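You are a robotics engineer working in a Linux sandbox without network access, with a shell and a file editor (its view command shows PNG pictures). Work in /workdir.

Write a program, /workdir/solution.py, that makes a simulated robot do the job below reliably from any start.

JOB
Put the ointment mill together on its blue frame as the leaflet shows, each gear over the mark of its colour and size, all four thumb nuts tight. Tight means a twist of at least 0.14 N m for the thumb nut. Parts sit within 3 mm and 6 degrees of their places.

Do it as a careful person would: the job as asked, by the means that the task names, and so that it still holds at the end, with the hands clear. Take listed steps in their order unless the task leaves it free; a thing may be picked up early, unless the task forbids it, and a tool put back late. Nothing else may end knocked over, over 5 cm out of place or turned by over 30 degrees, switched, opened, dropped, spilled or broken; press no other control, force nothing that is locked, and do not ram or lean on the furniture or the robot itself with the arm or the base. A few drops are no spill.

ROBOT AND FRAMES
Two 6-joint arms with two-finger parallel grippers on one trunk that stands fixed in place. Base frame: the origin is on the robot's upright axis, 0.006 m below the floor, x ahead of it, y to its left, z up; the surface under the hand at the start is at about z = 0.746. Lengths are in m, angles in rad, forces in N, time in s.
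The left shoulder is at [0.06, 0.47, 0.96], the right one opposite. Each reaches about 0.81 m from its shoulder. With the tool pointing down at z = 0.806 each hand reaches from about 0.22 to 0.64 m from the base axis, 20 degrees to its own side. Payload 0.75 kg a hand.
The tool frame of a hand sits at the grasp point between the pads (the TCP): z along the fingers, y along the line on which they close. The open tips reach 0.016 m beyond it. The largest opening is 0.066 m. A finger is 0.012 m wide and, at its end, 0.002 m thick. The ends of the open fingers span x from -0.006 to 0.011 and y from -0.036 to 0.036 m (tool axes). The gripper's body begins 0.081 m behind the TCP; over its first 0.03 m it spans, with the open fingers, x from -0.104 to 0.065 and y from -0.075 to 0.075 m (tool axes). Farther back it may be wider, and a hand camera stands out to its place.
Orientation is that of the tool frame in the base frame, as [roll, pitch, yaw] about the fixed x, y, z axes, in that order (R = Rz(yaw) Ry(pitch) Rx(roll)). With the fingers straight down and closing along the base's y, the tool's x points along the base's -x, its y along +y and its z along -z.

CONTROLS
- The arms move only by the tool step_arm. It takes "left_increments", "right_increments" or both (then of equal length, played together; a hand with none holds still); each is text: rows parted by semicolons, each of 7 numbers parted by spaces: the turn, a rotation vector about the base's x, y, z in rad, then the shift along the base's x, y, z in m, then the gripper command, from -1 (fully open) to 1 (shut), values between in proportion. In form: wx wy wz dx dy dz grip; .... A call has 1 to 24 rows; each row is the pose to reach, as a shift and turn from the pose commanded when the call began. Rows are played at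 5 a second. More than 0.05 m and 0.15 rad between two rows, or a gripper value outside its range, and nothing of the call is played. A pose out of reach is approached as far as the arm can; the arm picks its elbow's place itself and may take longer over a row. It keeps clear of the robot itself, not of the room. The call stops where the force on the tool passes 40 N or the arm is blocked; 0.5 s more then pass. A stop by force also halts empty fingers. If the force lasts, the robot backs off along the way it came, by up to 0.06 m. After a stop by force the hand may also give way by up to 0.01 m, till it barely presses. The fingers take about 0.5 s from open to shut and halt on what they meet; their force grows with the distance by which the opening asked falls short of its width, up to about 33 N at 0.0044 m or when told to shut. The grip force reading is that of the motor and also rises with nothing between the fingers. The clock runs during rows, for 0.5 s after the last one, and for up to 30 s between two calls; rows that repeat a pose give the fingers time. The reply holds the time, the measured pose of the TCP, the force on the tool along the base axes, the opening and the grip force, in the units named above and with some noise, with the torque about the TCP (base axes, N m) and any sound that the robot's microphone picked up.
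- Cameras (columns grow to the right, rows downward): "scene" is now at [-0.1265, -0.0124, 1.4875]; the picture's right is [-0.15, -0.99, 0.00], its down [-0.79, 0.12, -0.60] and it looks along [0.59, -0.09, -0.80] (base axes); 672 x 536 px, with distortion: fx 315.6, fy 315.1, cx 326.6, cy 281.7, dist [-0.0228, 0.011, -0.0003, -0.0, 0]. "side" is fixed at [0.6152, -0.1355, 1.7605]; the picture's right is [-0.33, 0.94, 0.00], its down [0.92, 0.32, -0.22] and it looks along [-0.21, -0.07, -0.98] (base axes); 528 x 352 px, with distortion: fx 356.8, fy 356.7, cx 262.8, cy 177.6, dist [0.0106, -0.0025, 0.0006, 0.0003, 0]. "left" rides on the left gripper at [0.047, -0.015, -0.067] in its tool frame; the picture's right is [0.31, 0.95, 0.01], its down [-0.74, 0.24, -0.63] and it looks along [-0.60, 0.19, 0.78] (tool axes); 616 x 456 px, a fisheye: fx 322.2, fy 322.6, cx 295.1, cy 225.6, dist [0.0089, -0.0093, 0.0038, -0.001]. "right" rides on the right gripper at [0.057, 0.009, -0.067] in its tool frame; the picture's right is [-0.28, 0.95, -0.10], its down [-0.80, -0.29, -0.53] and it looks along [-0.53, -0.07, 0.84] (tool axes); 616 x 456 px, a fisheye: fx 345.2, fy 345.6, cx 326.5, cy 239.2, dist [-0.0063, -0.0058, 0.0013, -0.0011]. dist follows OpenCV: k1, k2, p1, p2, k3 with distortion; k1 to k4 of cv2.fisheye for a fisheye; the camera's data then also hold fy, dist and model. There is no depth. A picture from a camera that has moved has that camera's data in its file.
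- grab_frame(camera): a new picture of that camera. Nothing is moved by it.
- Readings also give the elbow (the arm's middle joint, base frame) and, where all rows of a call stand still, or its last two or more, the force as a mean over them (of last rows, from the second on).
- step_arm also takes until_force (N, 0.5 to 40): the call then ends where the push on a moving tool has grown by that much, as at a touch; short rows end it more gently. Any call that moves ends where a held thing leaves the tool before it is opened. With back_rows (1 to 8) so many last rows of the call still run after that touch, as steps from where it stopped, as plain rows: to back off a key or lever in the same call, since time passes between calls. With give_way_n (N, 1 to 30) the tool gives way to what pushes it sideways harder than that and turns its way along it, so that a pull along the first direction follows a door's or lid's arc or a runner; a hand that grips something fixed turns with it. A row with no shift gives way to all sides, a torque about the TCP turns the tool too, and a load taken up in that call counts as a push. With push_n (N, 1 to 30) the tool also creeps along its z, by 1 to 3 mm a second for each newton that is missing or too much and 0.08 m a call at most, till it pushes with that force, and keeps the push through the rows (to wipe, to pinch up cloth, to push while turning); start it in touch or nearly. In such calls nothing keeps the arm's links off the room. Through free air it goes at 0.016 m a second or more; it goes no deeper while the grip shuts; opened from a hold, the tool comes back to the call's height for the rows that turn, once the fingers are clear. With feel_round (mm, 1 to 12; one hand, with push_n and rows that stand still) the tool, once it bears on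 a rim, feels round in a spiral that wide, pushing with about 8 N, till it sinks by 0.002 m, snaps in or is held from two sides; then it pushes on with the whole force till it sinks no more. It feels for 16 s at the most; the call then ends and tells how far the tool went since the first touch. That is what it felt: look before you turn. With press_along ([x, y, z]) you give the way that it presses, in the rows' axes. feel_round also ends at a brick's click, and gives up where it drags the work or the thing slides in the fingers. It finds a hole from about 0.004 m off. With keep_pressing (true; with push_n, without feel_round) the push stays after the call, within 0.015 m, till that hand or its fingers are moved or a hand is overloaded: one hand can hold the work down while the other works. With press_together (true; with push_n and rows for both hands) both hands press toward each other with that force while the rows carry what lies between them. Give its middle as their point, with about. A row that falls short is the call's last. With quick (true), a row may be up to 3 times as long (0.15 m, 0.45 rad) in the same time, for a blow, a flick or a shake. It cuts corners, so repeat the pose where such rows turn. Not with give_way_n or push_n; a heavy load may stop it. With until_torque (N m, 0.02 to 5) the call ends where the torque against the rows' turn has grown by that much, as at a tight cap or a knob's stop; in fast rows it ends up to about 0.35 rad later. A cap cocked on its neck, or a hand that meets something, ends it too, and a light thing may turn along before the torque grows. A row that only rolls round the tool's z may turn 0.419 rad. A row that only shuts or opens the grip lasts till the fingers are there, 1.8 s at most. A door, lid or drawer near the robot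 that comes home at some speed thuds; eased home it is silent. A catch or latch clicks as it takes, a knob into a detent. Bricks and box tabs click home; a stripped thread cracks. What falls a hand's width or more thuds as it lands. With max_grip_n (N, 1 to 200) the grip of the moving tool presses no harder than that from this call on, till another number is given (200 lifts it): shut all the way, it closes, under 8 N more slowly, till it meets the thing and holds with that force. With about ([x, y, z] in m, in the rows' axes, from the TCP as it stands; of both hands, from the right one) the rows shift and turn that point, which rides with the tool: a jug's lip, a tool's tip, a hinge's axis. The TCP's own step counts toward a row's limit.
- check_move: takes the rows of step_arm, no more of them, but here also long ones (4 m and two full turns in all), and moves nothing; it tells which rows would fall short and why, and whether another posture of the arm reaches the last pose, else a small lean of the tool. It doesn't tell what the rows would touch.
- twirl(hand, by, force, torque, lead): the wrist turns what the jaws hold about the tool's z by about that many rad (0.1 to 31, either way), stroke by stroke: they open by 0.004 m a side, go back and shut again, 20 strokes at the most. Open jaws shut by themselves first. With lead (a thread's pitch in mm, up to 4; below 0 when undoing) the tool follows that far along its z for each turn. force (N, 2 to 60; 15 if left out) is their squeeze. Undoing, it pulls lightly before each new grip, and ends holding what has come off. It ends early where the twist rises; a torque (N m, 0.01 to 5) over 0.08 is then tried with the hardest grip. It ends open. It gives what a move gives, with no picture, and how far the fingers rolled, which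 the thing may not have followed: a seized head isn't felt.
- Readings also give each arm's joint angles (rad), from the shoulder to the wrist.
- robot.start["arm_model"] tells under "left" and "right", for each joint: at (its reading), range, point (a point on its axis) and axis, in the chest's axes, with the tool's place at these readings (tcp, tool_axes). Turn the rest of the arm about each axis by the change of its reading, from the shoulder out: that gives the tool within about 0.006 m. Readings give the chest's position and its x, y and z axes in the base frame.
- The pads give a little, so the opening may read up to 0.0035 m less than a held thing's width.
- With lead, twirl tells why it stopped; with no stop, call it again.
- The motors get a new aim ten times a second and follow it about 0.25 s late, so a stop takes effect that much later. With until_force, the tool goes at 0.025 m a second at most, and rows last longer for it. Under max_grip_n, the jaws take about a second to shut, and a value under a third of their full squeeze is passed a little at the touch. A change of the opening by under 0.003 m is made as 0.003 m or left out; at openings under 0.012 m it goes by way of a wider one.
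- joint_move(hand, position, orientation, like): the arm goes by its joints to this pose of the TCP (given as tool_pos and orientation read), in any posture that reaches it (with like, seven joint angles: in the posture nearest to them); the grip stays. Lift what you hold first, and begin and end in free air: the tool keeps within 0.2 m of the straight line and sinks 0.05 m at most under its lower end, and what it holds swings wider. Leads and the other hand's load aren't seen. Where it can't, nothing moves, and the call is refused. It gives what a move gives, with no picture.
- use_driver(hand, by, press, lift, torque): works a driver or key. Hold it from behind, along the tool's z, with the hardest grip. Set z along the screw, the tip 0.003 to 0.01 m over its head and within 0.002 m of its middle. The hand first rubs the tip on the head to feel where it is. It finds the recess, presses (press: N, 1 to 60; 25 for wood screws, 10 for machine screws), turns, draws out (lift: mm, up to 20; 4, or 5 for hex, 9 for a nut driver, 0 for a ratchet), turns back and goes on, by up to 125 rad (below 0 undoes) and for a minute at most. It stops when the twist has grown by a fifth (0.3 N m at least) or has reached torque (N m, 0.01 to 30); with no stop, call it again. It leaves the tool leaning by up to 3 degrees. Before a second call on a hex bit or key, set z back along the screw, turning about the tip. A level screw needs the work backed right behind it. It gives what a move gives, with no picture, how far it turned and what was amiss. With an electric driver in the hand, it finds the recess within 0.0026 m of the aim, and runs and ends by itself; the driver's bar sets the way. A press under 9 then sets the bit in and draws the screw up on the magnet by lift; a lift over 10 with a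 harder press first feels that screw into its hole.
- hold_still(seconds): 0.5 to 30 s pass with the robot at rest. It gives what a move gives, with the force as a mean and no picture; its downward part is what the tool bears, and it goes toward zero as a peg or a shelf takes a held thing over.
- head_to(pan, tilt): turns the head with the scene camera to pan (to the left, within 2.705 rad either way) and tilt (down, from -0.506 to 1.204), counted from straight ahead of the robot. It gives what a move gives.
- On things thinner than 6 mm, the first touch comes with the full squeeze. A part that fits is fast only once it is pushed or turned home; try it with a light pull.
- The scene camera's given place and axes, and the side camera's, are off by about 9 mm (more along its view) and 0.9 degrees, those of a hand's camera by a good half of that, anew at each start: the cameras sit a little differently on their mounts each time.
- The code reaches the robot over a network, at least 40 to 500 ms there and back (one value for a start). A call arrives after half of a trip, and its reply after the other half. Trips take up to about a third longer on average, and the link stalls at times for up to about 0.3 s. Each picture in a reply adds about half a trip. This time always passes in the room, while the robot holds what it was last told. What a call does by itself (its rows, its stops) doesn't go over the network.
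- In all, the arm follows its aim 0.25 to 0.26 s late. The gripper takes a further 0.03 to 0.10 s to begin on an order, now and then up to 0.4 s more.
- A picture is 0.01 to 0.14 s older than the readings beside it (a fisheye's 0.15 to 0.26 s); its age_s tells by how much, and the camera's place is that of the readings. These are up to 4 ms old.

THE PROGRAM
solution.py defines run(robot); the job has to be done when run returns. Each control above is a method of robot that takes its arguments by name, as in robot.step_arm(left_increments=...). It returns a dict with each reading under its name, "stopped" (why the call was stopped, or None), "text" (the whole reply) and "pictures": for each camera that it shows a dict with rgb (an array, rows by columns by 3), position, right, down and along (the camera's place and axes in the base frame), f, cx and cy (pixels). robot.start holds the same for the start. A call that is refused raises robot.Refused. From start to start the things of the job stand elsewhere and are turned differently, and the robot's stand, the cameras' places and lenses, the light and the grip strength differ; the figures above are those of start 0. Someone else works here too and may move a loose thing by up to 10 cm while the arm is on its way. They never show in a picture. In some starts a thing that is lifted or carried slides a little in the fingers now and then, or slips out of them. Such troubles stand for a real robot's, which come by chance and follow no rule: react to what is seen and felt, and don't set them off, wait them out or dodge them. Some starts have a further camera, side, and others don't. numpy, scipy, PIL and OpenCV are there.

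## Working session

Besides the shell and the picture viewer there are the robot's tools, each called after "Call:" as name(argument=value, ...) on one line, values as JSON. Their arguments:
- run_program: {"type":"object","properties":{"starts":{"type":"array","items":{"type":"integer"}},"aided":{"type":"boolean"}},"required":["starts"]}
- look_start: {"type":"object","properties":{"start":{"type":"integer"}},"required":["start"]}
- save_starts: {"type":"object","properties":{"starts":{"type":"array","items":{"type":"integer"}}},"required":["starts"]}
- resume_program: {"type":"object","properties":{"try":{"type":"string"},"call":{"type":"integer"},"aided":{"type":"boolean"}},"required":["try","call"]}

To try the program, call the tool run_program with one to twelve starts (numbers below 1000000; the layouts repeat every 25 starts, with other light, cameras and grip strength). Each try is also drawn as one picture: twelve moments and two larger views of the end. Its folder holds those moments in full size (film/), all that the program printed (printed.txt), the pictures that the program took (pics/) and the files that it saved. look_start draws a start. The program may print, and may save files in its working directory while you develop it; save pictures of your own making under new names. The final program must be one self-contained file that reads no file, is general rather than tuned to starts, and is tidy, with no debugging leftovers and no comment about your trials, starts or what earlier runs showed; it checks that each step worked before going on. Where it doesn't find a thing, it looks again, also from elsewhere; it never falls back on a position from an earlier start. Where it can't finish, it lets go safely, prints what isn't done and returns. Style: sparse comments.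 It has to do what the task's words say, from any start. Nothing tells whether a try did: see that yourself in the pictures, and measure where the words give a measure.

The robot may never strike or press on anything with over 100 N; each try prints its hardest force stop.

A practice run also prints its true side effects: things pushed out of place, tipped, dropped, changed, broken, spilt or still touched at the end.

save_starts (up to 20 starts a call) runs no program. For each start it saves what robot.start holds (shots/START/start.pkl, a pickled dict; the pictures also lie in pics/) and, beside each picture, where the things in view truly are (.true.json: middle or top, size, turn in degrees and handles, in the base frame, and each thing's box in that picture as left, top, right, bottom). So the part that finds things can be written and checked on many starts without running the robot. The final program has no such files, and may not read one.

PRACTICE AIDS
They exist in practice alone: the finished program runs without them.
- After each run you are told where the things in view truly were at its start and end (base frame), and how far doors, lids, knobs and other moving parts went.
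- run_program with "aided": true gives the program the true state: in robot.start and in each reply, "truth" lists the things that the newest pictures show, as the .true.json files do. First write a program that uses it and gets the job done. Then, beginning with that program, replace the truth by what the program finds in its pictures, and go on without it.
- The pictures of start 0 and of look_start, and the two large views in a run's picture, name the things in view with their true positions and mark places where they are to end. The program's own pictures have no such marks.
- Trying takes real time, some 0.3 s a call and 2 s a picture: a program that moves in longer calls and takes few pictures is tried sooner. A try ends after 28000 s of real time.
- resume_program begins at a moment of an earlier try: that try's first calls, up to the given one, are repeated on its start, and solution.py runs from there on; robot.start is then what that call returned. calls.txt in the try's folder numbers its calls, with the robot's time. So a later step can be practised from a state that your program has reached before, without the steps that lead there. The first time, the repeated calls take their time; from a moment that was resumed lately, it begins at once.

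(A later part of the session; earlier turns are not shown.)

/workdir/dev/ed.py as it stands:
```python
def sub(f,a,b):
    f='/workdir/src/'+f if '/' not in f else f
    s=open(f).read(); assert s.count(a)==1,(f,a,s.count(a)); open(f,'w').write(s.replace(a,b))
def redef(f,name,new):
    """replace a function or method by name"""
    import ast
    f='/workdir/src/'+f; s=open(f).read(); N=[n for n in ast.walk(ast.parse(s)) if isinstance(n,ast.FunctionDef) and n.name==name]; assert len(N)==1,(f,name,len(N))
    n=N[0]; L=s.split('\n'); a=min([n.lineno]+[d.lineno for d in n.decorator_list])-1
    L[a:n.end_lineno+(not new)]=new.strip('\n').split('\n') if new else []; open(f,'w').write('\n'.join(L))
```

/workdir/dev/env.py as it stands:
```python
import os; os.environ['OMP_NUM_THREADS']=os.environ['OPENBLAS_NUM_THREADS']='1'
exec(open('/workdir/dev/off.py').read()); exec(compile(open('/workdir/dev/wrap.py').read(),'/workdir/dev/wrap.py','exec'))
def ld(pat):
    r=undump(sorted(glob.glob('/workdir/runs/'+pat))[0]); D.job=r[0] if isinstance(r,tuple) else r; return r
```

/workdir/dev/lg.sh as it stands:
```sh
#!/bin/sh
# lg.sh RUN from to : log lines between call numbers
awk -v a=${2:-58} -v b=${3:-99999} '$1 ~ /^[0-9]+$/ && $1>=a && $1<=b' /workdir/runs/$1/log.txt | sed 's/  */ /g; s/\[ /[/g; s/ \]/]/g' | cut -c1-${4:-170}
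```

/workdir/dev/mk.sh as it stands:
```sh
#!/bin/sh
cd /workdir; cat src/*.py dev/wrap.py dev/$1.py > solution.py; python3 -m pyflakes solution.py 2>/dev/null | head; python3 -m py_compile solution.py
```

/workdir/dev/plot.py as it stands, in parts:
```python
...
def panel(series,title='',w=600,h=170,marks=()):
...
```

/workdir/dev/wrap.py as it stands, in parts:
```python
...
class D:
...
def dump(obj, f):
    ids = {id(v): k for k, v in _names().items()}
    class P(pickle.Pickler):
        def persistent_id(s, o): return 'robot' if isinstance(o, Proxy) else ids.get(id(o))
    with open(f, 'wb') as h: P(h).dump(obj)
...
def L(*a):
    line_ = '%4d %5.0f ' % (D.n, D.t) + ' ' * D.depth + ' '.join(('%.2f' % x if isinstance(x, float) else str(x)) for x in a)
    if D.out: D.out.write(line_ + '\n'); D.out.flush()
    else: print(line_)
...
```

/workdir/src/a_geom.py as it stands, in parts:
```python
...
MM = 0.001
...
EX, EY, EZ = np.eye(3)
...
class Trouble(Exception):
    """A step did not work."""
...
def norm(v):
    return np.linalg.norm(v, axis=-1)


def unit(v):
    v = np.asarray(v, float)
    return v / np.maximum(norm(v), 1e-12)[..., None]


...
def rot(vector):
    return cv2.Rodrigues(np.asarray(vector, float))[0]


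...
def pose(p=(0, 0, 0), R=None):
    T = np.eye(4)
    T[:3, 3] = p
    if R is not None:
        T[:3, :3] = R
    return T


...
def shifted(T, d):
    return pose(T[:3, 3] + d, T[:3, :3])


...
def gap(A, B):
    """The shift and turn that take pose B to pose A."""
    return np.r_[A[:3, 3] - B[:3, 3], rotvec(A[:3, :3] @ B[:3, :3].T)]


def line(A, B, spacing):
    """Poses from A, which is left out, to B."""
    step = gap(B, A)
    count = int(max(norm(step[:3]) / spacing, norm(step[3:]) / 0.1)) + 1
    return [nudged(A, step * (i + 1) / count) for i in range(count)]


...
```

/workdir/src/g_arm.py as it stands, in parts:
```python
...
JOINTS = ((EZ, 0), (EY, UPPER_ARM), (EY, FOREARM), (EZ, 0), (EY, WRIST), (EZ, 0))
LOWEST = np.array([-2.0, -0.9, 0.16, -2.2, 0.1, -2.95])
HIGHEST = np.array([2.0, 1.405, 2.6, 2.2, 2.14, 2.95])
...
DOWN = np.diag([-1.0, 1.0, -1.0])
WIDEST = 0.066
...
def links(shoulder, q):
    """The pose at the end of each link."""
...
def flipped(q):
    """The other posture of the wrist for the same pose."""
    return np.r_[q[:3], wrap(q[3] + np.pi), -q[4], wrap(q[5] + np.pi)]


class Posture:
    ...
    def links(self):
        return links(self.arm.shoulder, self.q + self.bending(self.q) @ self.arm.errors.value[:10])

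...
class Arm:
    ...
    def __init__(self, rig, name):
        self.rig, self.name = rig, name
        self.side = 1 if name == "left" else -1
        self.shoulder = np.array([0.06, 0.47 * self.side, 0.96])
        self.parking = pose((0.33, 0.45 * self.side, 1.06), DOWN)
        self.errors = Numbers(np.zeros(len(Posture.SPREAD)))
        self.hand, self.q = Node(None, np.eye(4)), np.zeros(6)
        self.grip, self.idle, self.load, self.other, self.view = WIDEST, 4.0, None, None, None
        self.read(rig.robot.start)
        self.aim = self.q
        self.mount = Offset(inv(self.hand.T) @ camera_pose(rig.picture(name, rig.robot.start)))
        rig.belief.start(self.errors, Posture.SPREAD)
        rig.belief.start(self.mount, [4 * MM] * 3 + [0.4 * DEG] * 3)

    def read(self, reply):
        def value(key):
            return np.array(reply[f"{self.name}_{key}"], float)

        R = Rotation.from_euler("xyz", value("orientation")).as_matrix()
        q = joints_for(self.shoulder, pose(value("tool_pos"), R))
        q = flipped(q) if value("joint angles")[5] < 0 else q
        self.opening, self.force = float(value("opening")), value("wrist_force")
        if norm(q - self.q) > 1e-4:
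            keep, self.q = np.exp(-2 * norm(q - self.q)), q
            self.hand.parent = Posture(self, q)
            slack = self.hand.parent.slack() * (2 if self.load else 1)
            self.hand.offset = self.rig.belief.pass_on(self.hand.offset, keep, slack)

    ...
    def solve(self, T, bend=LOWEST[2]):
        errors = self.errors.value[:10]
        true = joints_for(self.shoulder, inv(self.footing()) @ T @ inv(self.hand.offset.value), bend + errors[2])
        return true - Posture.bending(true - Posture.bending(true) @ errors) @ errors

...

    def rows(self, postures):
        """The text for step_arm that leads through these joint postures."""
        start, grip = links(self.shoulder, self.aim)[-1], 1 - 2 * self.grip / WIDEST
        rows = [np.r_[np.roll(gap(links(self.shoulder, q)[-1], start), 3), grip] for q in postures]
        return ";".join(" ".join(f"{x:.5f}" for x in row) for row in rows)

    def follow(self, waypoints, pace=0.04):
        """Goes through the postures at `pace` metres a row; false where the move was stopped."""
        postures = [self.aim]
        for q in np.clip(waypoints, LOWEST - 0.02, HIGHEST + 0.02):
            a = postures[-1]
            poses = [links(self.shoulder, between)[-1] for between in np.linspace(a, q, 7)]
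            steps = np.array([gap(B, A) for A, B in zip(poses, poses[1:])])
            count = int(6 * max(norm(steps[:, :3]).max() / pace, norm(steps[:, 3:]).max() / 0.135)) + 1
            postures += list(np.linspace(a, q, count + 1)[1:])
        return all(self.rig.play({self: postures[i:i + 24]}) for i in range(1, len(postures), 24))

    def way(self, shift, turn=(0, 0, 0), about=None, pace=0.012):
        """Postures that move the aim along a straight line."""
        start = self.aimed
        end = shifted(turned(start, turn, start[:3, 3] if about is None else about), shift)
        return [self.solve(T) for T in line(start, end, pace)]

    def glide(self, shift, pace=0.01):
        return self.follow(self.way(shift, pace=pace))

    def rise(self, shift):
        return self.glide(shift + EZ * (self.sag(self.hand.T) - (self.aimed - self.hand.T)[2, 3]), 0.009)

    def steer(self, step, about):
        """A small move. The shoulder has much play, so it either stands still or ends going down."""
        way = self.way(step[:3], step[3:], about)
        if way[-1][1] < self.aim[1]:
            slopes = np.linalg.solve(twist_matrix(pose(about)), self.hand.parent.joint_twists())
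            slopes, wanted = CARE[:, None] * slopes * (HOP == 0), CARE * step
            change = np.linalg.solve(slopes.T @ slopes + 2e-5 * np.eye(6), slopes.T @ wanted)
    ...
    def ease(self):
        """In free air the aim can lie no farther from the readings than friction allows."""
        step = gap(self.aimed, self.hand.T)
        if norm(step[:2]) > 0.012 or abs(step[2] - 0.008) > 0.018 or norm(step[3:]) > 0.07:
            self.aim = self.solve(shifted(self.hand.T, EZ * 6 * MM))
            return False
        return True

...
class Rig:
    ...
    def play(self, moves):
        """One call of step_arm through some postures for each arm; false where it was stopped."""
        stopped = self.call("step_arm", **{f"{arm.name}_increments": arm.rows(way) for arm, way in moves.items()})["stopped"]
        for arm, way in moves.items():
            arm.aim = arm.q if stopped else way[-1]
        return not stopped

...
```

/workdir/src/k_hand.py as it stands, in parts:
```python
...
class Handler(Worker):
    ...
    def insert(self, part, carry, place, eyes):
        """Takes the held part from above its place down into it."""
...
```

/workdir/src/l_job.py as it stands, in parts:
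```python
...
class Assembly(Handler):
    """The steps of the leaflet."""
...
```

```bash
cd /workdir && grep -n "joint_move" dev/*.py | cut -c1-220 | head -3; dev/lg.sh 013_start14 717 855 150 | grep -v follow_mill | cut -d' ' -f1,3- | sed 's/vs truth.*//' | tail -52
```

```text
 953 =best_carry thumb nut <left c0.6 lean30 drop0>
 953 pick thumb nut <left c0.6 lean30 drop0>
 953 reach_for thumb nut <left c0.6 lean30 drop0>
 959 =travel left [435.6 301.6 812.5]@-30 [-3.8 -2.6 -5. 0.7 0.8 -0.6]
 961 =track thumb nut 0.81 ['0.90/53', 'p0.89'] moved [0.4 -0.4 0.2 0. -0. 0.] 
 963 =settle True 2 [-0.1 1. 1.2 0.1 -0.2 0.1] lead [3. 2.7 4.9]
 964 =track thumb nut 0.70 ['0.78/53', 'p0.87'] moved [0. -0.1 0.2 -0. -0. 0.] 
 967 =settle True 3 [-0.3 0.5 -1. 0. 0.3 0.2] lead [4.9 0.3 7.8]
 968 =settle True 1 [-0.1 0.9 2.1 0.3 0.3 -0.2] lead [4.9 -0.5 6.9]
 972 =settle False 4 [1. -2. 0.3 -0.1 -0.3 0.2] lead [0.8 2.3 6.7]
 973 =set_grip left 0.00 23.60
 976 =track thumb nut 0.00 ['0.54/49', 'p0.79'] moved [0. -0. 0. -0. 0. -0.] 
 976 =track thumb nut 0.49 ['0.56/48', 'p0.82'] moved [-0.7 -0.1 0.8 -0.5 3.2 0.8] 
 976 fit_in thumb nut <left c0.6 lean30 drop0> (62,100,133,0)
 980 =travel right [330. -450. 1060.]@0 [3.4 2.1 5.4 -0.6 1.5 -1.]
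 989 =travel left [404. -65.8 909.7]@89 [-4. 5.2 2.3 1.8 1.3 -0.4]
 989 =vantage right [398.9 -195.7 947.8]@137
 993 =travel right [398.9 -195.7 947.8]@137 [4.9 -0.9 10. -1.3 1.2 -0.5]
 994 =track thumb nut 0.62 ['0.65/112', 'p0.99'] moved [-0.1 0.2 -0.2 1.3 0.6 -0.2] 
 994 insert thumb nut <left c0.6 lean30 drop0> . (left,right)
 1001 =settle False 6 [-0.9 0.5 -1.4 1.1 0.9 -0.1] lead [3.3 0.3 18.8]
 1002 =track thumb nut 0.64 ['0.67/111', 'p0.99'] moved [-0.1 0.4 -0.2 0.9 0.2 -0.1] 
 1009 =settle False 6 [0.5 -0.7 5.1 1.1 1. -0.4] lead [2.9 0.9 15.4]
 1018 =sink 10 [0.4 0.1 -2.8 -0.3 -0.3 0.2] lead [-0.5 1.3 5.7] F [5.6 -6.5 8.5]
 1020 =track thumb nut 0.61 ['0.65/110', 'p0.96'] moved [-0.1 0.3 0.1 1.7 0.2 -0.] 
 1020 misfit thumb nut 1.02 [0. -0.3 -2.7 -1. -0.9 -0.]
 1029 =settle False 6 [-1.1 0.1 -1.1 0.4 0.1 0.2] lead [1.9 -1.4 14.8]
 1030 =track thumb nut 0.62 ['0.65/112', 'p0.99'] moved [0.1 0.2 -0.2 0.1 0.4 -0.1] 
 1037 =settle False 6 [0.5 -0.1 -0.3 0.3 0.3 0.1] lead [2. 1.5 13.9]
 1041 =sink 5 [0.5 0.4 -3. -0.2 -0.2 -0.] lead [-0.4 1.5 11.1] F [9.6 -7.7 8.8]
 1043 =track thumb nut 0.65 ['0.69/110', 'p0.99'] moved [0. 0.2 0.2 1.9 0.3 -0.] 
 1043 misfit thumb nut 1.04 [0.1 -0.4 -2.8 -0.9 -1.5 -0.]
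 1051 =settle True 5 [0.1 -0.1 0.6 0.4 0.3 -0.1] lead [2.2 1.3 14.6]
 1052 =track thumb nut 0.62 ['0.66/112', 'p0.97'] moved [0.1 -0.1 0.1 -0.9 -0.1 0.] 
 1059 =settle False 6 [-1.5 0.5 -2.4 0.3 0.5 -0.1] lead [3.4 1. 14.6]
 1063 =sink 5 [1.9 -1.4 1.2 -0.5 -0.1 0.3] lead [-0.3 3.2 5.7] F [0.4 1. 8.]
 1064 =track thumb nut 0.66 ['0.69/112', 'p0.96'] moved [0.1 -0.1 -0.2 0.3 -0.1 0.] 
 1064 misfit thumb nut 1.03 [-2.5 -0.6 1. -0.2 0.3 0.3]
 1071 =settle True 4 [-0.6 0.6 -1.2 0.6 1. -0.1] lead [4. 0.5 27.6]
 1072 =track thumb nut 0.63 ['0.67/112', 'p0.93'] moved [-0.1 -0.1 0. -0.7 0.3 -0.1] 
 1079 =settle False 6 [-1.5 -0.2 -1.1 0.4 0.4 -0.2] lead [2.3 0.3 25.5]
 1090 =sink 12 [0.9 -0.1 0. -0.3 -0.1 0.3] lead [-0. 1.3 5.2] F [-0.9 2.5 7.9]
 1091 =track thumb nut 0.66 ['0.69/112', 'p0.96'] moved [-0.3 -0.1 0. -0.2 -0.3 0.] 
 1091 misfit thumb nut 0.37 [-0.7 -0.6 0.4 -0. 0.7 0.3]
 1091 release thumb nut <left c0.6 lean30 drop0> frame [405.6 -75.1 875.1]@128
 1095 =set_grip left 38.60 38.70
 1098 =track thumb nut 0.70 ['0.74/126', 'p0.99'] moved [-0. -0.1 -2.3 0.2 -0.1 -0.] 
 1098 misfit thumb nut 0.84 [-0.1 0.1 -2.3 -0.2 -0.1 -0.]
 1100 CHECKPOINT step9
 1100 tighten thumb nut
 1100 =best_carry thumb nut <right c0.0 lean0 drop0>
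 1100 reach_for thumb nut <right c0.0 lean0 drop0>
```

```bash
cd /workdir && python3 - <<'E'
import sys; sys.path.insert(0,'dev')
from ed import *
redef('g_arm.py','rows','''
    def rows(self, postures):
        """The text for step_arm that leads through these joint postures."""
        start, turn, rows = links(self.shoulder, self.aim)[-1], np.zeros(3), []
        for q in postures:
            step = gap(links(self.shoulder, q)[-1], start)
            turn = min(step[3:], step[3:] - 2 * np.pi * unit(step[3:]), key=lambda vector: norm(vector - turn))
            rows.append(" ".join(f"{x:.5f}" for x in np.r_[turn, step[:3], 1 - 2 * self.grip / WIDEST]))
        return ";".join(rows)
''')
redef('g_arm.py','follow','''
    def follow(self, waypoints, pace=0.04):
        """Goes through the postures at `pace` metres a row; false where the move was stopped."""
        postures, shares = [self.aim], np.linspace(0, 1, 13)
        for q in np.clip(waypoints, LOWEST - 0.02, HIGHEST + 0.02):
            way = postures[-1] + shares[:, None] * (q - postures[-1])
            poses = [links(self.shoulder, between)[-1] for between in way]
            steps = np.array([gap(B, A) for A, B in zip(poses, poses[1:])])
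            # A nearly straight elbow has to go slowly, or its friction reads as a blow.
            elbow = abs(np.diff(way[:, 2])) / (6 * pace * np.maximum(way[1:, 2], 0.5) ** 3)
            rows = np.max([norm(steps[:, :3]) / pace, norm(steps[:, 3:]) / 0.135, elbow + 1e-9], 0).cumsum()
            chosen = np.interp(np.linspace(0, rows[-1], int(rows[-1]) + 2)[1:], np.r_[0, rows], shares)
            postures += [way[0] + share * (q - way[0]) for share in chosen]
        return all(self.rig.play({self: postures[i:i + 24]}) for i in range(1, len(postures), 24))

    def roll(self, angle):
        """Turns the last joint alone, to this angle."""
        angles = np.linspace(self.aim[5], angle, int(abs(angle - self.aim[5]) / 0.405) + 2)[1:]
        if not self.rig.play({self: [np.r_[self.aim[:5], a] for a in angles]}):
            raise Trouble(f"the {self.name} hand was stopped while it turned")

    def anchor(self):
        """At first, and after a stop, the commanded pose is known only roughly; a move by the joints sets it anew."""
        T = links(self.shoulder, self.aim)[-1]
        with contextlib.suppress(Trouble):
            self.rig.call("joint_move", hand=self.name, position=T[:3, 3].tolist(), like=self.angles.tolist(),
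                          orientation=Rotation.from_matrix(T[:3, :3]).as_euler("xyz").tolist())
            self.adrift = False
''')
sub('g_arm.py','''        q = flipped(q) if value("joint angles")[5] < 0 else q
        self.opening, self.force = float(value("opening")), value("wrist_force")
''','''        self.opening, self.angles = float(value("opening")), value("joint angles")
        self.force, self.twist = value("wrist_force"), value("ft_torque")[2]
        q = flipped(q) if self.angles[5] < 0 else q
''')
sub('g_arm.py',"        self.aim = self.q\n        self.mount","        self.aim, self.adrift = self.q, True\n        self.mount")
sub('g_arm.py',"            arm.aim = arm.q if stopped else way[-1]\n","            arm.aim, arm.adrift = (arm.q, True) if stopped else (way[-1], arm.adrift)\n")
sub('g_arm.py',"            self.aim = self.solve(shifted(self.hand.T, EZ * 6 * MM))\n","            self.aim, self.adrift = self.solve(shifted(self.hand.T, EZ * 6 * MM)), True\n")
E
cat > dev/s3.py <<'E'
def scenario(robot):
    D.job = job = Assembly(robot); rig = job.rig; log = []; rng = np.random.default_rng(D.start)
    call = rig.call
    def logged(control, **k):
        r = call(control, **k); D.last = r; return r
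    rig.call = logged
    for a in job.arms:
        a.follow([a.solve(a.parking)]); L('lead', (a.aim - a.q) * 1e3); a.anchor(); L('anchored', a.adrift, (a.aim - a.q) * 1e3)
    a = job.arms[D.start % 2]
    q0 = a.solve(pose((0.33, 0.03 * a.side if D.start < 2 else -0.06 * a.side, 0.95), rot(-EZ * a.side * 1.0) @ rot(-EY * 0.35 * (D.start >= 2)) @ DOWN)); L('q0', q0.round(2).tolist())
    def note(tag):
        log.append((tag, a.aim - q0, a.q - q0, np.r_[a.force, D.last[a.name + '_ft_torque']], D.t))
    a.follow([q0]); note('go')
    def play(tag, Q): rig.play({a: Q}); note(tag)
    for i in range(6): play('hold', [a.aim])
    for i in range(25): play('tiny', [q0 + rng.normal(size=6) * 1e-4])
    for i in range(25): play('small', [q0 + rng.normal(size=6) * 1e-3])
    for i in range(25): play('twice', [q0 + rng.normal(size=6) * 1e-3] * 2)
    A = np.array([5, 18, 20, 9, 9, 9]) * 1e-3; x = np.zeros(6)
    for i in range(100): x = 0.8 * x + 0.6 * rng.normal(size=6); play('rand', [q0 + A * x])
    for i in range(20): x = 0.8 * x + 0.6 * rng.normal(size=6); play('many', list(np.linspace(a.aim, q0 + A * x, 9)[1:]))
    del rig.call
    pickle.dump((a.name, q0, log), open('log.pkl', 'wb'))
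E
dev/mk.sh s3
```

```text
(no output)
```

Call:
run_program(starts=[0,1,2,3], aided=true)

```text
start 0: the program ran to its end; ended at 204 s after 206 calls; force stops 0; side effects: none; picture: runs/020_start0/film.png
truly, at the start (base frame, m): mill frame middle [0.499, -0.168, 0.81], turned -109.0 degrees; drive roller middle [0.61, 0.077, 0.784], turned -94.0 degrees; feed roller middle [0.492, 0.092, 0.783], turned -94.0 degrees; outlet roller middle [0.55, 0.073, 0.786], turned -94.0 degrees; clamp bar middle [0.595, -0.354, 0.756], turned -94.0 degrees; gear guard middle [0.57, -0.433, 0.803], turned -94.0 degrees; clamp bar middle [0.544, -0.392, 0.756], turned -91.0 degrees; gear guard middle [0.525, -0.488, 0.803], turned 89.0 degrees; hopper middle [0.319, -0.372, 0.766], turned -107.0 degrees; outlet chute middle [0.413, -0.332, 0.78], turned -3.0 degrees; catch pot middle [0.305, -0.049, 0.761], turned -65.0 degrees; thumb nut middle [0.312, 0.009, 0.753], turned -159.0 degrees; thumb nut middle [0.425, 0.017, 0.753], turned 169.0 degrees; thumb nut middle [0.334, 0.055, 0.753], turned -168.0 degrees; thumb nut middle [0.421, 0.107, 0.753], turned -163.0 degrees; roller cradle middle [0.55, 0.08, 0.759], turned -94.0 degrees
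truly, at the end (base frame, m): mill frame middle [0.499, -0.168, 0.81], turned -109.0 degrees; drive roller middle [0.61, 0.077, 0.784], turned -94.0 degrees; feed roller middle [0.492, 0.092, 0.783], turned -94.0 degrees; outlet roller middle [0.55, 0.073, 0.786], turned -94.0 degrees; clamp bar middle [0.595, -0.354, 0.756], turned -94.0 degrees; gear guard middle [0.57, -0.433, 0.803], turned -94.0 degrees; clamp bar middle [0.544, -0.392, 0.756], turned -91.0 degrees; gear guard middle [0.525, -0.488, 0.803], turned 89.0 degrees; hopper middle [0.319, -0.372, 0.766], turned -107.0 degrees; outlet chute middle [0.413, -0.332, 0.78], turned -3.0 degrees; catch pot middle [0.305, -0.049, 0.761], turned -65.0 degrees; thumb nut middle [0.312, 0.009, 0.753], turned -159.0 degrees; thumb nut middle [0.425, 0.017, 0.753], turned 169.0 degrees; thumb nut middle [0.334, 0.055, 0.753], turned -168.0 degrees; thumb nut middle [0.421, 0.107, 0.753], turned -163.0 degrees; roller cradle middle [0.55, 0.08, 0.759], turned -94.0 degrees
calls 206 wall 130 cpu 1

start 1: the program ran to its end; ended at 196 s after 206 calls; force stops 0; side effects: none; picture: runs/020_start1/film.png
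truly, at the start (base frame, m): mill frame middle [0.504, -0.147, 0.799], turned -98.0 degrees; drive roller middle [0.674, 0.094, 0.774], turned -102.0 degrees; feed roller middle [0.563, 0.125, 0.774], turned -102.0 degrees; outlet roller middle [0.617, 0.099, 0.776], turned -102.0 degrees; clamp bar middle [0.598, -0.314, 0.747], turned -82.0 degrees; gear guard middle [0.545, -0.446, 0.793], turned -100.0 degrees; clamp bar middle [0.613, -0.38, 0.747], turned -77.0 degrees; gear guard middle [0.592, -0.518, 0.793], turned 73.0 degrees; hopper middle [0.283, -0.289, 0.757], turned -87.0 degrees; outlet chute middle [0.438, -0.338, 0.771], turned 9.0 degrees; catch pot middle [0.357, -0.072, 0.752], turned -90.0 degrees; thumb nut middle [0.392, 0.158, 0.745], turned 166.0 degrees; thumb nut middle [0.338, 0.069, 0.745], turned -143.0 degrees; thumb nut middle [0.397, 0.096, 0.745], turned 167.0 degrees; thumb nut middle [0.421, 0.04, 0.745], turned 140.0 degrees; epidermis block middle [0.372, -0.532, 0.746], turned -111.0 degrees
truly, at the end (base frame, m): mill frame middle [0.504, -0.147, 0.799], turned -98.0 degrees; drive roller middle [0.674, 0.094, 0.774], turned -102.0 degrees; feed roller middle [0.563, 0.125, 0.774], turned -102.0 degrees; outlet roller middle [0.617, 0.099, 0.776], turned -102.0 degrees; clamp bar middle [0.598, -0.314, 0.747], turned -82.0 degrees; gear guard middle [0.545, -0.446, 0.793], turned -100.0 degrees; clamp bar middle [0.613, -0.38, 0.747], turned -77.0 degrees; gear guard middle [0.592, -0.518, 0.793], turned 73.0 degrees; hopper middle [0.283, -0.289, 0.757], turned -87.0 degrees; outlet chute middle [0.438, -0.338, 0.771], turned 9.0 degrees; catch pot middle [0.357, -0.072, 0.752], turned -90.0 degrees; thumb nut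 middle [0.392, 0.158, 0.745], turned 166.0 degrees; thumb nut middle [0.338, 0.069, 0.745], turned -143.0 degrees; thumb nut middle [0.397, 0.096, 0.745], turned 167.0 degrees; thumb nut middle [0.421, 0.04, 0.745], turned 140.0 degrees; roller cradle middle [0.618, 0.106, 0.751], turned -102.0 degrees
calls 206 wall 128 cpu 2

start 2: the program ran to its end; ended at 228 s after 206 calls; force stops 0; side effects: none; picture: runs/020_start2/film.png
truly, at the start (base frame, m): mill frame middle [0.608, -0.069, 0.796], turned -88.0 degrees; drive roller middle [0.692, 0.149, 0.771], turned 91.0 degrees; feed roller middle [0.576, 0.154, 0.77], turned -89.0 degrees; outlet roller middle [0.634, 0.141, 0.772], turned -90.0 degrees; clamp bar middle [0.58, -0.22, 0.743], turned -88.0 degrees; gear guard middle [0.576, -0.305, 0.79], turned -101.0 degrees; clamp bar middle [0.508, -0.255, 0.743], turned -89.0 degrees; gear guard middle [0.669, -0.391, 0.79], turned 84.0 degrees; hopper middle [0.381, -0.259, 0.753], turned -88.0 degrees; outlet chute middle [0.383, -0.141, 0.767], turned -10.0 degrees; catch pot middle [0.477, 0.152, 0.748], turned -104.0 degrees; thumb nut middle [0.315, 0.213, 0.741], turned -168.0 degrees; thumb nut middle [0.454, 0.239, 0.741], turned 148.0 degrees; thumb nut middle [0.391, 0.127, 0.741], turned -160.0 degrees; thumb nut middle [0.512, 0.224, 0.741], turned 155.0 degrees; epidermis block middle [0.442, -0.448, 0.742], turned -94.0 degrees
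truly, at the end (base frame, m): mill frame middle [0.608, -0.069, 0.796], turned -88.0 degrees; drive roller middle [0.692, 0.149, 0.771], turned 91.0 degrees; feed roller middle [0.576, 0.154, 0.77], turned -89.0 degrees; outlet roller middle [0.634, 0.141, 0.772], turned -90.0 degrees; clamp bar middle [0.58, -0.22, 0.743], turned -88.0 degrees; gear guard middle [0.576, -0.305, 0.79], turned -101.0 degrees; clamp bar middle [0.508, -0.255, 0.743], turned -89.0 degrees; gear guard middle [0.669, -0.391, 0.79], turned 84.0 degrees; hopper middle [0.381, -0.259, 0.753], turned -88.0 degrees; outlet chute middle [0.383, -0.141, 0.767], turned -10.0 degrees; catch pot middle [0.477, 0.152, 0.748], turned -104.0 degrees; thumb nut middle [0.315, 0.213, 0.741], turned -168.0 degrees; thumb nut middle [0.454, 0.239, 0.741], turned 148.0 degrees; thumb nut middle [0.391, 0.127, 0.741], turned -160.0 degrees; thumb nut middle [0.512, 0.224, 0.741], turned 155.0 degrees; epidermis block middle [0.442, -0.448, 0.742], turned -94.0 degrees
calls 206 wall 146 cpu 2

start 3: the program ran to its end; ended at 299 s after 206 calls; force stops 0; side effects: none; picture: runs/020_start3/film.png
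truly, at the start (base frame, m): mill frame middle [0.58, -0.146, 0.799], turned -97.0 degrees; drive roller middle [0.693, 0.117, 0.773], turned -80.0 degrees; feed roller middle [0.575, 0.104, 0.773], turned -80.0 degrees; outlet roller middle [0.636, 0.1, 0.775], turned -80.0 degrees; clamp bar middle [0.491, -0.27, 0.745], turned -105.0 degrees; gear guard middle [0.597, -0.386, 0.792], turned -86.0 degrees; clamp bar middle [0.596, -0.325, 0.745], turned -80.0 degrees; gear guard middle [0.611, -0.467, 0.792], turned 93.0 degrees; hopper middle [0.402, -0.365, 0.755], turned -103.0 degrees; outlet chute middle [0.321, -0.236, 0.77], turned -37.0 degrees; catch pot middle [0.392, 0.035, 0.75], turned -85.0 degrees; thumb nut middle [0.377, 0.149, 0.743], turned 155.0 degrees; thumb nut middle [0.422, 0.219, 0.743], turned 155.0 degrees; thumb nut middle [0.468, 0.177, 0.743], turned 151.0 degrees; thumb nut middle [0.439, 0.103, 0.743], turned 144.0 degrees
truly, at the end (base frame, m): mill frame middle [0.58, -0.146, 0.799], turned -97.0 degrees; drive roller middle [0.693, 0.117, 0.773], turned -80.0 degrees; feed roller middle [0.575, 0.104, 0.773], turned -80.0 degrees; outlet roller middle [0.636, 0.1, 0.775], turned -80.0 degrees; clamp bar middle [0.491, -0.27, 0.745], turned -105.0 degrees; gear guard middle [0.597, -0.386, 0.792], turned -86.0 degrees; clamp bar middle [0.596, -0.325, 0.745], turned -80.0 degrees; gear guard middle [0.611, -0.467, 0.792], turned 93.0 degrees; hopper middle [0.402, -0.365, 0.755], turned -103.0 degrees; outlet chute middle [0.321, -0.236, 0.77], turned -37.0 degrees; catch pot middle [0.392, 0.035, 0.75], turned -85.0 degrees; thumb nut middle [0.377, 0.149, 0.743], turned 155.0 degrees; thumb nut middle [0.422, 0.219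, 0.743], turned 155.0 degrees; thumb nut middle [0.468, 0.177, 0.743], turned 151.0 degrees; thumb nut middle [0.439, 0.103, 0.743], turned 144.0 degrees; roller cradle middle [0.635, 0.107, 0.749], turned -80.0 degrees
calls 206 wall 180 cpu 2
```

```bash
cd /workdir && head -5 runs/020_start0/log.txt runs/020_start3/log.txt | cut -c1-100; cat > dev/an1.py <<'E'
exec(open('/workdir/dev/env.py').read()); from plot import panel
def load(n):
    name,q0,R=pickle.load(open(f'/workdir/runs/020_start{n}/log.pkl','rb')); sh=np.array([.06,.47*(1 if name=='left' else -1),.96])
    P=links(sh,q0); tcp=P[-1][:3,3]
    J=np.array([np.r_[np.cross(T[:3,:3]@ax,tcp-T[:3,3]),T[:3,:3]@ax] for T,(ax,_) in zip(P,JOINTS)]).T
    tag=np.array([r[0] for r in R]); A=np.array([r[1] for r in R])*1e3; Q=np.array([r[2] for r in R])*1e3; tau=-np.array([r[3] for r in R])@J
    return q0,J,tag,A,Q,tau
if __name__=='__main__':
    q0,J,tag,A,Q,tau=load(0); marks=np.flatnonzero(tag[1:]!=tag[:-1])+1
    cv2.imwrite('/workdir/tmp/m.png',np.vstack([np.hstack([panel([A[:,j],Q[:,j]],'j%d aim,q'%(j+1),800,150,marks),panel([tau[:,j]],'tau',500,150,marks)]) for j in range(6)]))
    for n in range(4):
        q0,J,tag,A,Q,tau=load(n); m=tag=='rand'
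        k=[np.polyfit((A-Q)[m,j],tau[m,j],1)[0]*1e3 for j in range(6)]; print(n,'k',np.array(k))
        for t in ('hold','tiny','small','twice','rand','many'):
            m=tag==t; print('  ',t,'target noise',(Q+tau/k*1e3-A)[m].std(0),'lead sd',(A-Q)[m].std(0))
E
python3 dev/an1.py
```

```text
==> runs/020_start0/log.txt <==
   1     3 lead [ -6.7  -9.7  31.3  18.2 -29.4  -4.9]
   2     4 anchored False [-4.8 -8.4 -1.4  4.7 -5.8 -3.3]
   3     5 lead [ -1.9 -12.   12.5  -3.1  -7.3  -2.4]
   4     6 anchored False [-1.2 -6.9 -3.5 -3.3  1.6 -1.8]
   4     6 q0 [-1.02, 0.79, 0.87, 0.0, 1.49, -0.02]

==> runs/020_start3/log.txt <==
   1     3 lead [-12.9  -8.   19.2  12.2 -19.4  -9.2]
   2     4 anchored False [-5.5 -3.  -1.6  7.1 -1.9 -4. ]
   3     7 lead [  4.1 -22.7  26.  -11.4 -14.5   3.5]
   4     8 anchored False [  1.6 -14.5  -3.9  -2.9  -0.4   3.2]
   4     8 q0 [1.11, 0.84, 0.82, -0.04, 1.14, 0.12]
0 k [ 37.6  57.  171.4  21.6  56.5   1.6]
   hold target noise [8.5 3.2 0.9 5.6 1.6 6.6] lead sd [0. 0. 0. 0. 0. 0.]
   tiny target noise [ 7.5 11.3  9.   5.2 16.5 11.3] lead sd [1.3 0.3 1.8 0.3 0.8 0.6]
   small target noise [ 6.3 17.4 10.6  4.  17.7 15.2] lead sd [0.9 1.  2.8 1.3 2.6 1. ]
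   twice target noise [ 8.9 13.  10.   6.3 16.  10.8] lead sd [1.  1.2 4.1 1.2 3.6 0.9]
   rand target noise [ 7.1 18.5 10.1  5.7 28.5 14.6] lead sd [ 1.9 10.5  7.   2.7  4.1  3.2]
   many target noise [ 7.4 16.8 13.6  6.9 31.4 17.9] lead sd [ 2.  10.8  3.2  2.4  3.4  3.4]
1 k [ 26.   37.8 167.7  22.4  60.1   2.3]
   hold target noise [4.4 5.8 1.7 1.6 1.2 3.2] lead sd [0.  0.9 1.1 0.  1.  0. ]
   tiny target noise [11.8 18.1  5.5  5.6 13.3  8.1] lead sd [0.2 3.1 5.2 0.1 2.5 0.1]
   small target noise [ 9.8 18.4  7.8  4.6 13.6  8.4] lead sd [0.8 0.7 2.1 1.2 2.1 0.9]
   twice target noise [ 9.6 24.2 10.6  4.1 17.6  7.9] lead sd [1.  1.  1.9 0.8 1.9 1. ]
   rand target noise [12.  29.  13.   6.7 29.7 10.6] lead sd [ 2.2 10.5  5.8  3.2  4.   3.5]
   many target noise [10.3 25.3 13.4  4.4 28.2 13. ] lead sd [2.  8.9 5.2 2.5 4.6 3.2]
2 k [ 45.8  53.2 193.7  14.  120.7   3.6]
   hold target noise [8.5 4.7 0.7 8.7 0.3 2.5] lead sd [0. 0. 0. 0. 0. 0.]
   tiny target noise [6.9 7.4 2.7 6.7 3.6 4.9] lead sd [0.2 0.4 0.7 0.9 0.4 0.6]
   small target noise [ 6.3 17.1  7.9  7.5  8.1  9.7] lead sd [1.5 1.5 2.4 1.6 2.3 1.9]
   twice target noise [ 8.1 17.6 10.9  7.5  9.7  7.2] lead sd [1.  1.2 3.4 2.3 3.6 1.3]
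   rand target noise [ 6.6 21.3 10.2  8.9 13.7 11.8] lead sd [2.  9.7 5.8 3.3 4.2 3.4]
   many target noise [ 4.8 24.6 11.3  6.7 10.4 11.1] lead sd [1.6 8.8 3.6 2.2 4.3 3.1]
3 k [ 12.2  60.9 139.3  14.2  61.7   1.3]
   hold target noise [25.4  3.2  0.9  6.3  1.1  9.5] lead sd [0.  0.2 0.3 0.  0.1 0. ]
   tiny target noise [25.4 15.2 10.4  7.1 15.6 12.9] lead sd [1.1 1.8 3.9 0.3 1.5 0.7]
   small target noise [17.3 17.  13.1  6.2 19.6 18.9] lead sd [1.1 1.4 5.6 1.5 5.  1.6]
   twice target noise [29.3 14.2 14.7  6.7 18.1 15.8] lead sd [0.9 1.2 4.6 0.9 2.5 1.1]
   rand target noise [25.8 20.  16.6  7.3 30.4 32.7] lead sd [ 2.  11.   6.5  2.9  4.2  3.3]
   many target noise [28.3 19.2 14.7  7.9 25.4 29.4] lead sd [ 2.2 10.6  4.5  2.9  3.8  3.4]
```

View /workdir/tmp/m.png

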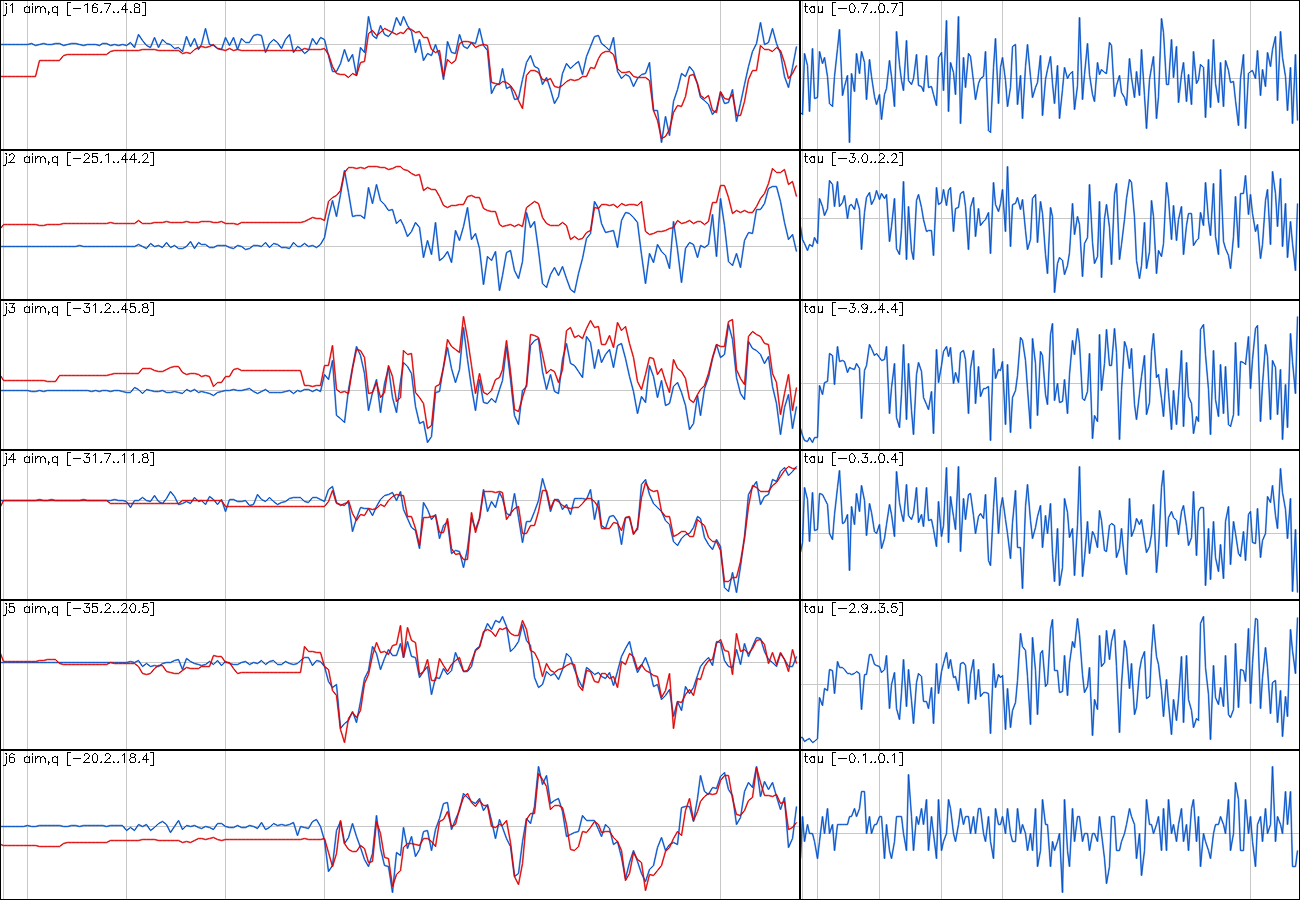

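```bash
cd /workdir && cat > dev/an2.py <<'E'
__name__='x'; exec(open('/workdir/dev/an1.py').read())
from scipy.optimize import least_squares
ims=[]
for n in range(4):
    q0,J,tag,A,Q,tau=load(n); i=np.flatnonzero(tag=='rand'); u=A[i]-Q[i-1]; d=Q[i]-Q[i-1]; res=[]; out=[]; row=[]
    for j in range(6):
        f=lambda p:p[2]*(u[:,j]-np.clip(u[:,j],p[0],p[1]))-d[:,j]
        p=least_squares(f,[np.percentile(u[:,j],30),np.percentile(u[:,j],70),1]).x; res.append(-f(p)); out.append('[%.0f %.0f g%.2f s%.1f]'%(*p,res[-1].std()))
        im=np.full((210,210,3),255,np.uint8); s=100/max(abs(u[:,j]).max(),abs(d[:,j]).max()); cv2.line(im,(0,105),(210,105),(200,)*3); cv2.line(im,(105,0),(105,210),(200,)*3); cv2.line(im,(0,210),(210,0),(220,)*3)
        for a,b,c in zip(u[:,j],d[:,j],(A[i]-A[i-1])[:,j]): cv2.circle(im,(int(105+a*s),int(105-b*s)),2,(200,0,0) if c>0 else (0,0,220),-1)
        cv2.putText(im,'j%d +-%.0f'%(j+1,100/s),(3,12),0,.45,(0,0,0)); row.append(im)
    print(n,*out); ims.append(np.hstack(row))
    if n in(0,3): print(np.corrcoef(res).round(1))
cv2.imwrite('/workdir/tmp/m.png',np.vstack(ims))
E
python3 dev/an2.py
```

```text
0 [-1 3 g0.89 s0.8] [-30 -6 g0.61 s1.8] [-12 -5 g0.83 s4.9] [-2 2 g0.96 s1.8] [-3 2 g0.98 s3.4] [-1 3 g0.88 s2.2]
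[[ 1.   0.  -0.1 -0.2  0.1  0.4]
 [ 0.   1.  -0.4 -0.   0.5  0.3]
 [-0.1 -0.4  1.   0.1 -0.7 -0. ]
 [-0.2 -0.   0.1  1.  -0.1 -0.2]
 [ 0.1  0.5 -0.7 -0.1  1.   0.1]
 [ 0.4  0.3 -0.  -0.2  0.1  1. ]]
1 [-2 3 g1.04 s1.1] [-33 -6 g0.82 s1.8] [-16 -7 g0.97 s4.1] [-3 2 g0.84 s1.8] [1 2 g0.79 s3.6] [-2 1 g0.78 s2.4]
2 [-2 3 g1.19 s0.9] [-34 -9 g0.64 s1.5] [-14 -7 g0.88 s3.9] [-2 2 g0.92 s2.4] [-2 0 g0.79 s3.5] [-1 2 g0.87 s2.8]
3 [-1 2 g0.81 s0.9] [-37 -8 g0.79 s2.0] [-13 -8 g0.88 s5.5] [-0 1 g0.78 s2.2] [-2 1 g0.97 s4.0] [0 2 g0.77 s2.6]
[[ 1.  -0.   0.1 -0.5  0.   0.5]
 [-0.   1.  -0.5 -0.1  0.5  0. ]
 [ 0.1 -0.5  1.   0.1 -0.8 -0.1]
 [-0.5 -0.1  0.1  1.  -0.1 -0.6]
 [ 0.   0.5 -0.8 -0.1  1.   0. ]
 [ 0.5  0.  -0.1 -0.6  0.   1. ]]
```

View /workdir/tmp/m.png

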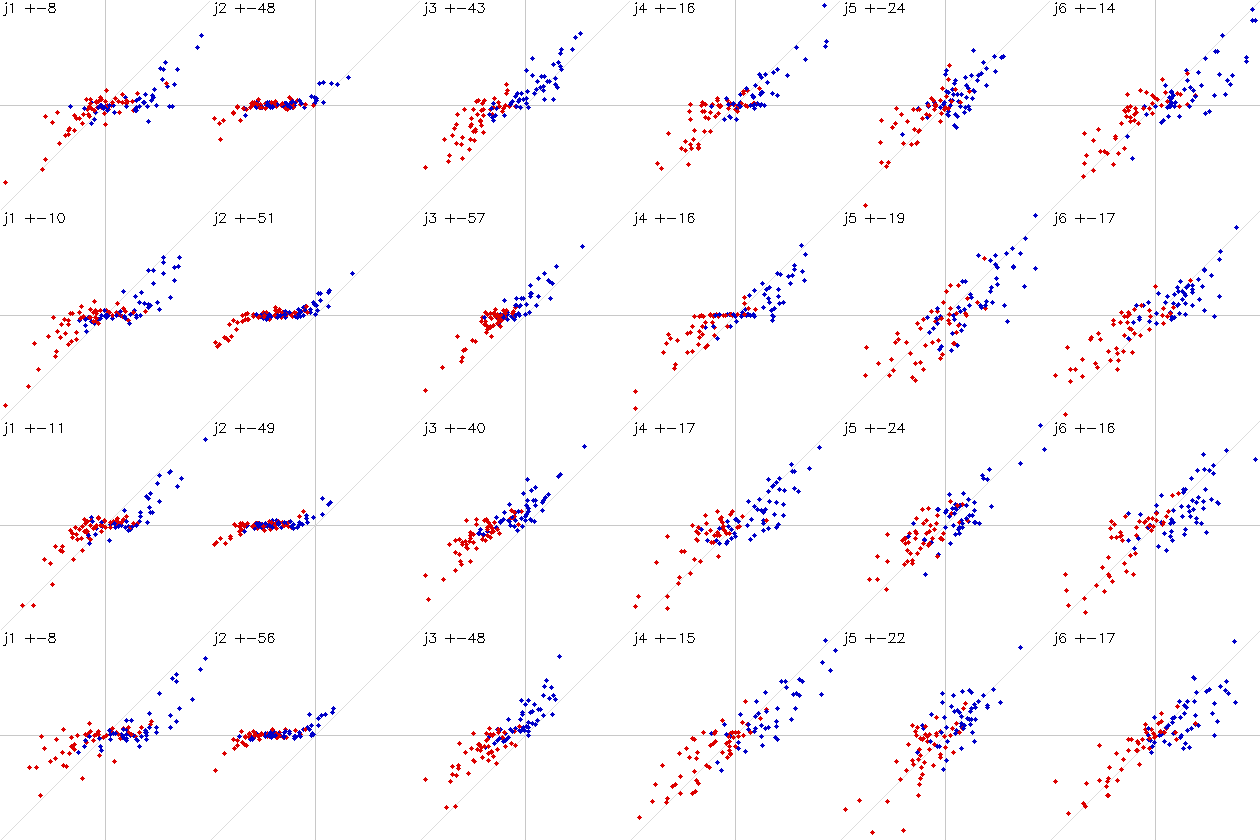

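```bash
cd /workdir && cat > dev/an3.py <<'E'
__name__='x'; exec(open('/workdir/dev/an1.py').read())
for n in range(4):
    q0,J,tag,A,Q,tau=load(n); i=np.flatnonzero((tag=='rand')); name=pickle.load(open(f'/workdir/runs/020_start{n}/log.pkl','rb'))[0]; sh=np.array([.06,.47*(1 if name=='left' else -1),.96])
    E=(Q-A)[i]; E=E-E.mean(0)
    X=np.c_[A[i]-Q[i-1],np.ones(len(i))]; X2=np.c_[X,A[i]-A[i-1]]
    print(n,'sd',E.std(0),*['reg %s'%((E-Z@np.linalg.lstsq(Z,E,rcond=None)[0]).std(0)*np.sqrt(100/(100-Z.shape[1]))) for Z in (X,X2)])
    R=E-X@np.linalg.lstsq(X,E,rcond=None)[0]
    T=[links(sh,q0+a*1e-3)[-1] for a in A[i]]; C=np.array([np.r_[t[:3,3],Rotation.from_matrix(t[:3,:3]).as_euler('xyz')] for t in T])*1e3; C=np.c_[C,A[i]]
    for j in (0,2,3,4,5):
        best=max((abs((R[:,j]*np.exp(2j*np.pi*C[:,c]/P)).mean())/R[:,j].std(),c,P) for c in range(12) for P in 1/np.linspace(.04,2.5,1500))
        print('    j',j+1,'%.2f coord %d period %.2f'%best,end='')
    print()
E
python3 dev/an3.py; python3 - <<'E'
__name__='x'; exec(open('/workdir/dev/an1.py').read())
q0,J,tag,A,Q,tau=load(3)
for i in np.flatnonzero(tag=='small')[:22]: print(J@A[i],Q[i]-Q[i-1])
E
```

```text
0 sd [ 1.9 10.5  7.   2.7  4.1  3.2] reg [1.  2.5 4.9 2.  3.5 2.3] reg [1.  2.6 5.  2.  3.5 2.3]
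    j 1 0.28 coord 11 period 0.57    j 3 0.27 coord 7 period 2.84    j 4 0.29 coord 8 period 0.57    j 5 0.29 coord 4 period 0.58    j 6 0.28 coord 4 period 0.87
1 sd [ 2.2 10.5  5.8  3.2  4.   3.5] reg [1.3 3.  4.6 2.  3.7 2.5] reg [1.3 2.7 4.6 2.  3.6 2.5]
    j 1 0.29 coord 4 period 9.18    j 3 0.28 coord 1 period 0.42    j 4 0.27 coord 4 period 0.55    j 5 0.29 coord 3 period 0.49    j 6 0.26 coord 7 period 1.18
2 sd [2.  9.7 5.8 3.3 4.2 3.4] reg [1.3 2.2 4.1 2.4 3.6 2.8] reg [1.3 2.1 4.1 2.4 3.6 2.7]
    j 1 0.31 coord 3 period 1.59    j 3 0.27 coord 8 period 1.84    j 4 0.28 coord 8 period 0.69    j 5 0.27 coord 9 period 0.45    j 6 0.31 coord 3 period 0.85
3 sd [ 2.  11.   6.5  2.9  4.2  3.3] reg [1.  2.9 5.6 2.3 3.8 2.7] reg [1.  2.9 5.3 2.2 3.7 2.7]
    j 1 0.26 coord 7 period 0.41    j 3 0.28 coord 8 period 0.42    j 4 0.29 coord 10 period 0.48    j 5 0.26 coord 8 period 0.42    j 6 0.28 coord 4 period 1.29
[ 0.1  0.  -0.1 -0.5 -1.4  0.4] [0. 0. 0. 0. 0. 0.]
[ 0.5 -0.2  0.5  0.2 -0.6 -0.4] [-0.2  1.7 -6.4  0.2  4.7 -0.4]
[-0.1  0.3 -0.6  1.5  1.5 -1. ] [-0.2  0.2 -0.1  0.1 -0.2 -0.2]
[-0.1 -0.4 -0.5 -1.3  1.9 -0.8] [ 0.2 -0.2  0.3 -0.1 -0.1  0.2]
[-0.9  0.6  0.3  1.6  0.9 -0.5] [-0.  -0.1  0.2 -0.7 -0.   2.2]
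[-0.5  0.2 -1.3 -2.1  0.9  0.4] [ 1.5  1.5  1.6 -2.5 -0.8  2.6]
[ 0.1  0.1 -0.2  1.2  1.6 -1.7] [ 0.   0.   0.3 -0.  -0.3  0. ]
[ 0.6 -0.1  0.8  1.  -1.4 -1.5] [-0.3 -0.3  0.3  0.5  3.  -0.5]
[-0.3 -0.3 -1.  -2.1  1.2  0.4] [0. 0. 0. 0. 0. 0.]
[ 0.9 -0.   0.2  1.4  0.5 -2.7] [-0.9 -0.3  0.4  0.2 -1.1 -0.9]
[ 0.1 -0.1  0.4  0.3 -0.8 -0.1] [-0.1  1.5 -3.1  0.1  1.5 -0.2]
[ 0.4  0.5  0.6  2.7 -1.6  0.1] [-0.2 -1.4  2.5  0.9 -3.3 -0.5]
[ 0.8 -0.8 -1.1 -3.2 -0.7 -0.9] [-0.4  0.8 -1.8  1.2  0.8 -0.9]
[ 0.9 -0.3 -0.1 -0.6 -1.7 -0.7] [ 0.4  1.2 -1.4 -1.2  0.4  0.9]
[-0.1  0.2  0.6  1.8 -0.3  0.7] [-0.2 -0.3  0.3  0.5 -5.1 -0.4]
[-0.1 -0.2 -0.2 -0.2  0.   0.7] [0. 0. 0. 0. 0. 0.]
[-0.  -0.1 -1.3 -2.3  1.3 -0.1] [-0.  -0.3 12.6  0.2 -9.3  0.4]
[-1.4  0.4 -0.  -0.9  0.2  3.3] [ 0.7 -0.1  0.4 -2.2  2.   1.6]
[-0.7  0.5  0.1  0.4 -1.   1.4] [-0.1 -0.7 -0.1  0.5  3.8 -0.4]
[-0.8  0.1 -0.9 -1.3  1.8  0.1] [0. 0. 0. 0. 0. 0.]
[-0.6  0.1 -0.2 -0.3  1.4  0.8] [0. 0. 0. 0. 0. 0.]
[-0.3  0.2 -1.  -1.2  1.  -0.4] [0. 0. 0. 0. 0. 0.]
```

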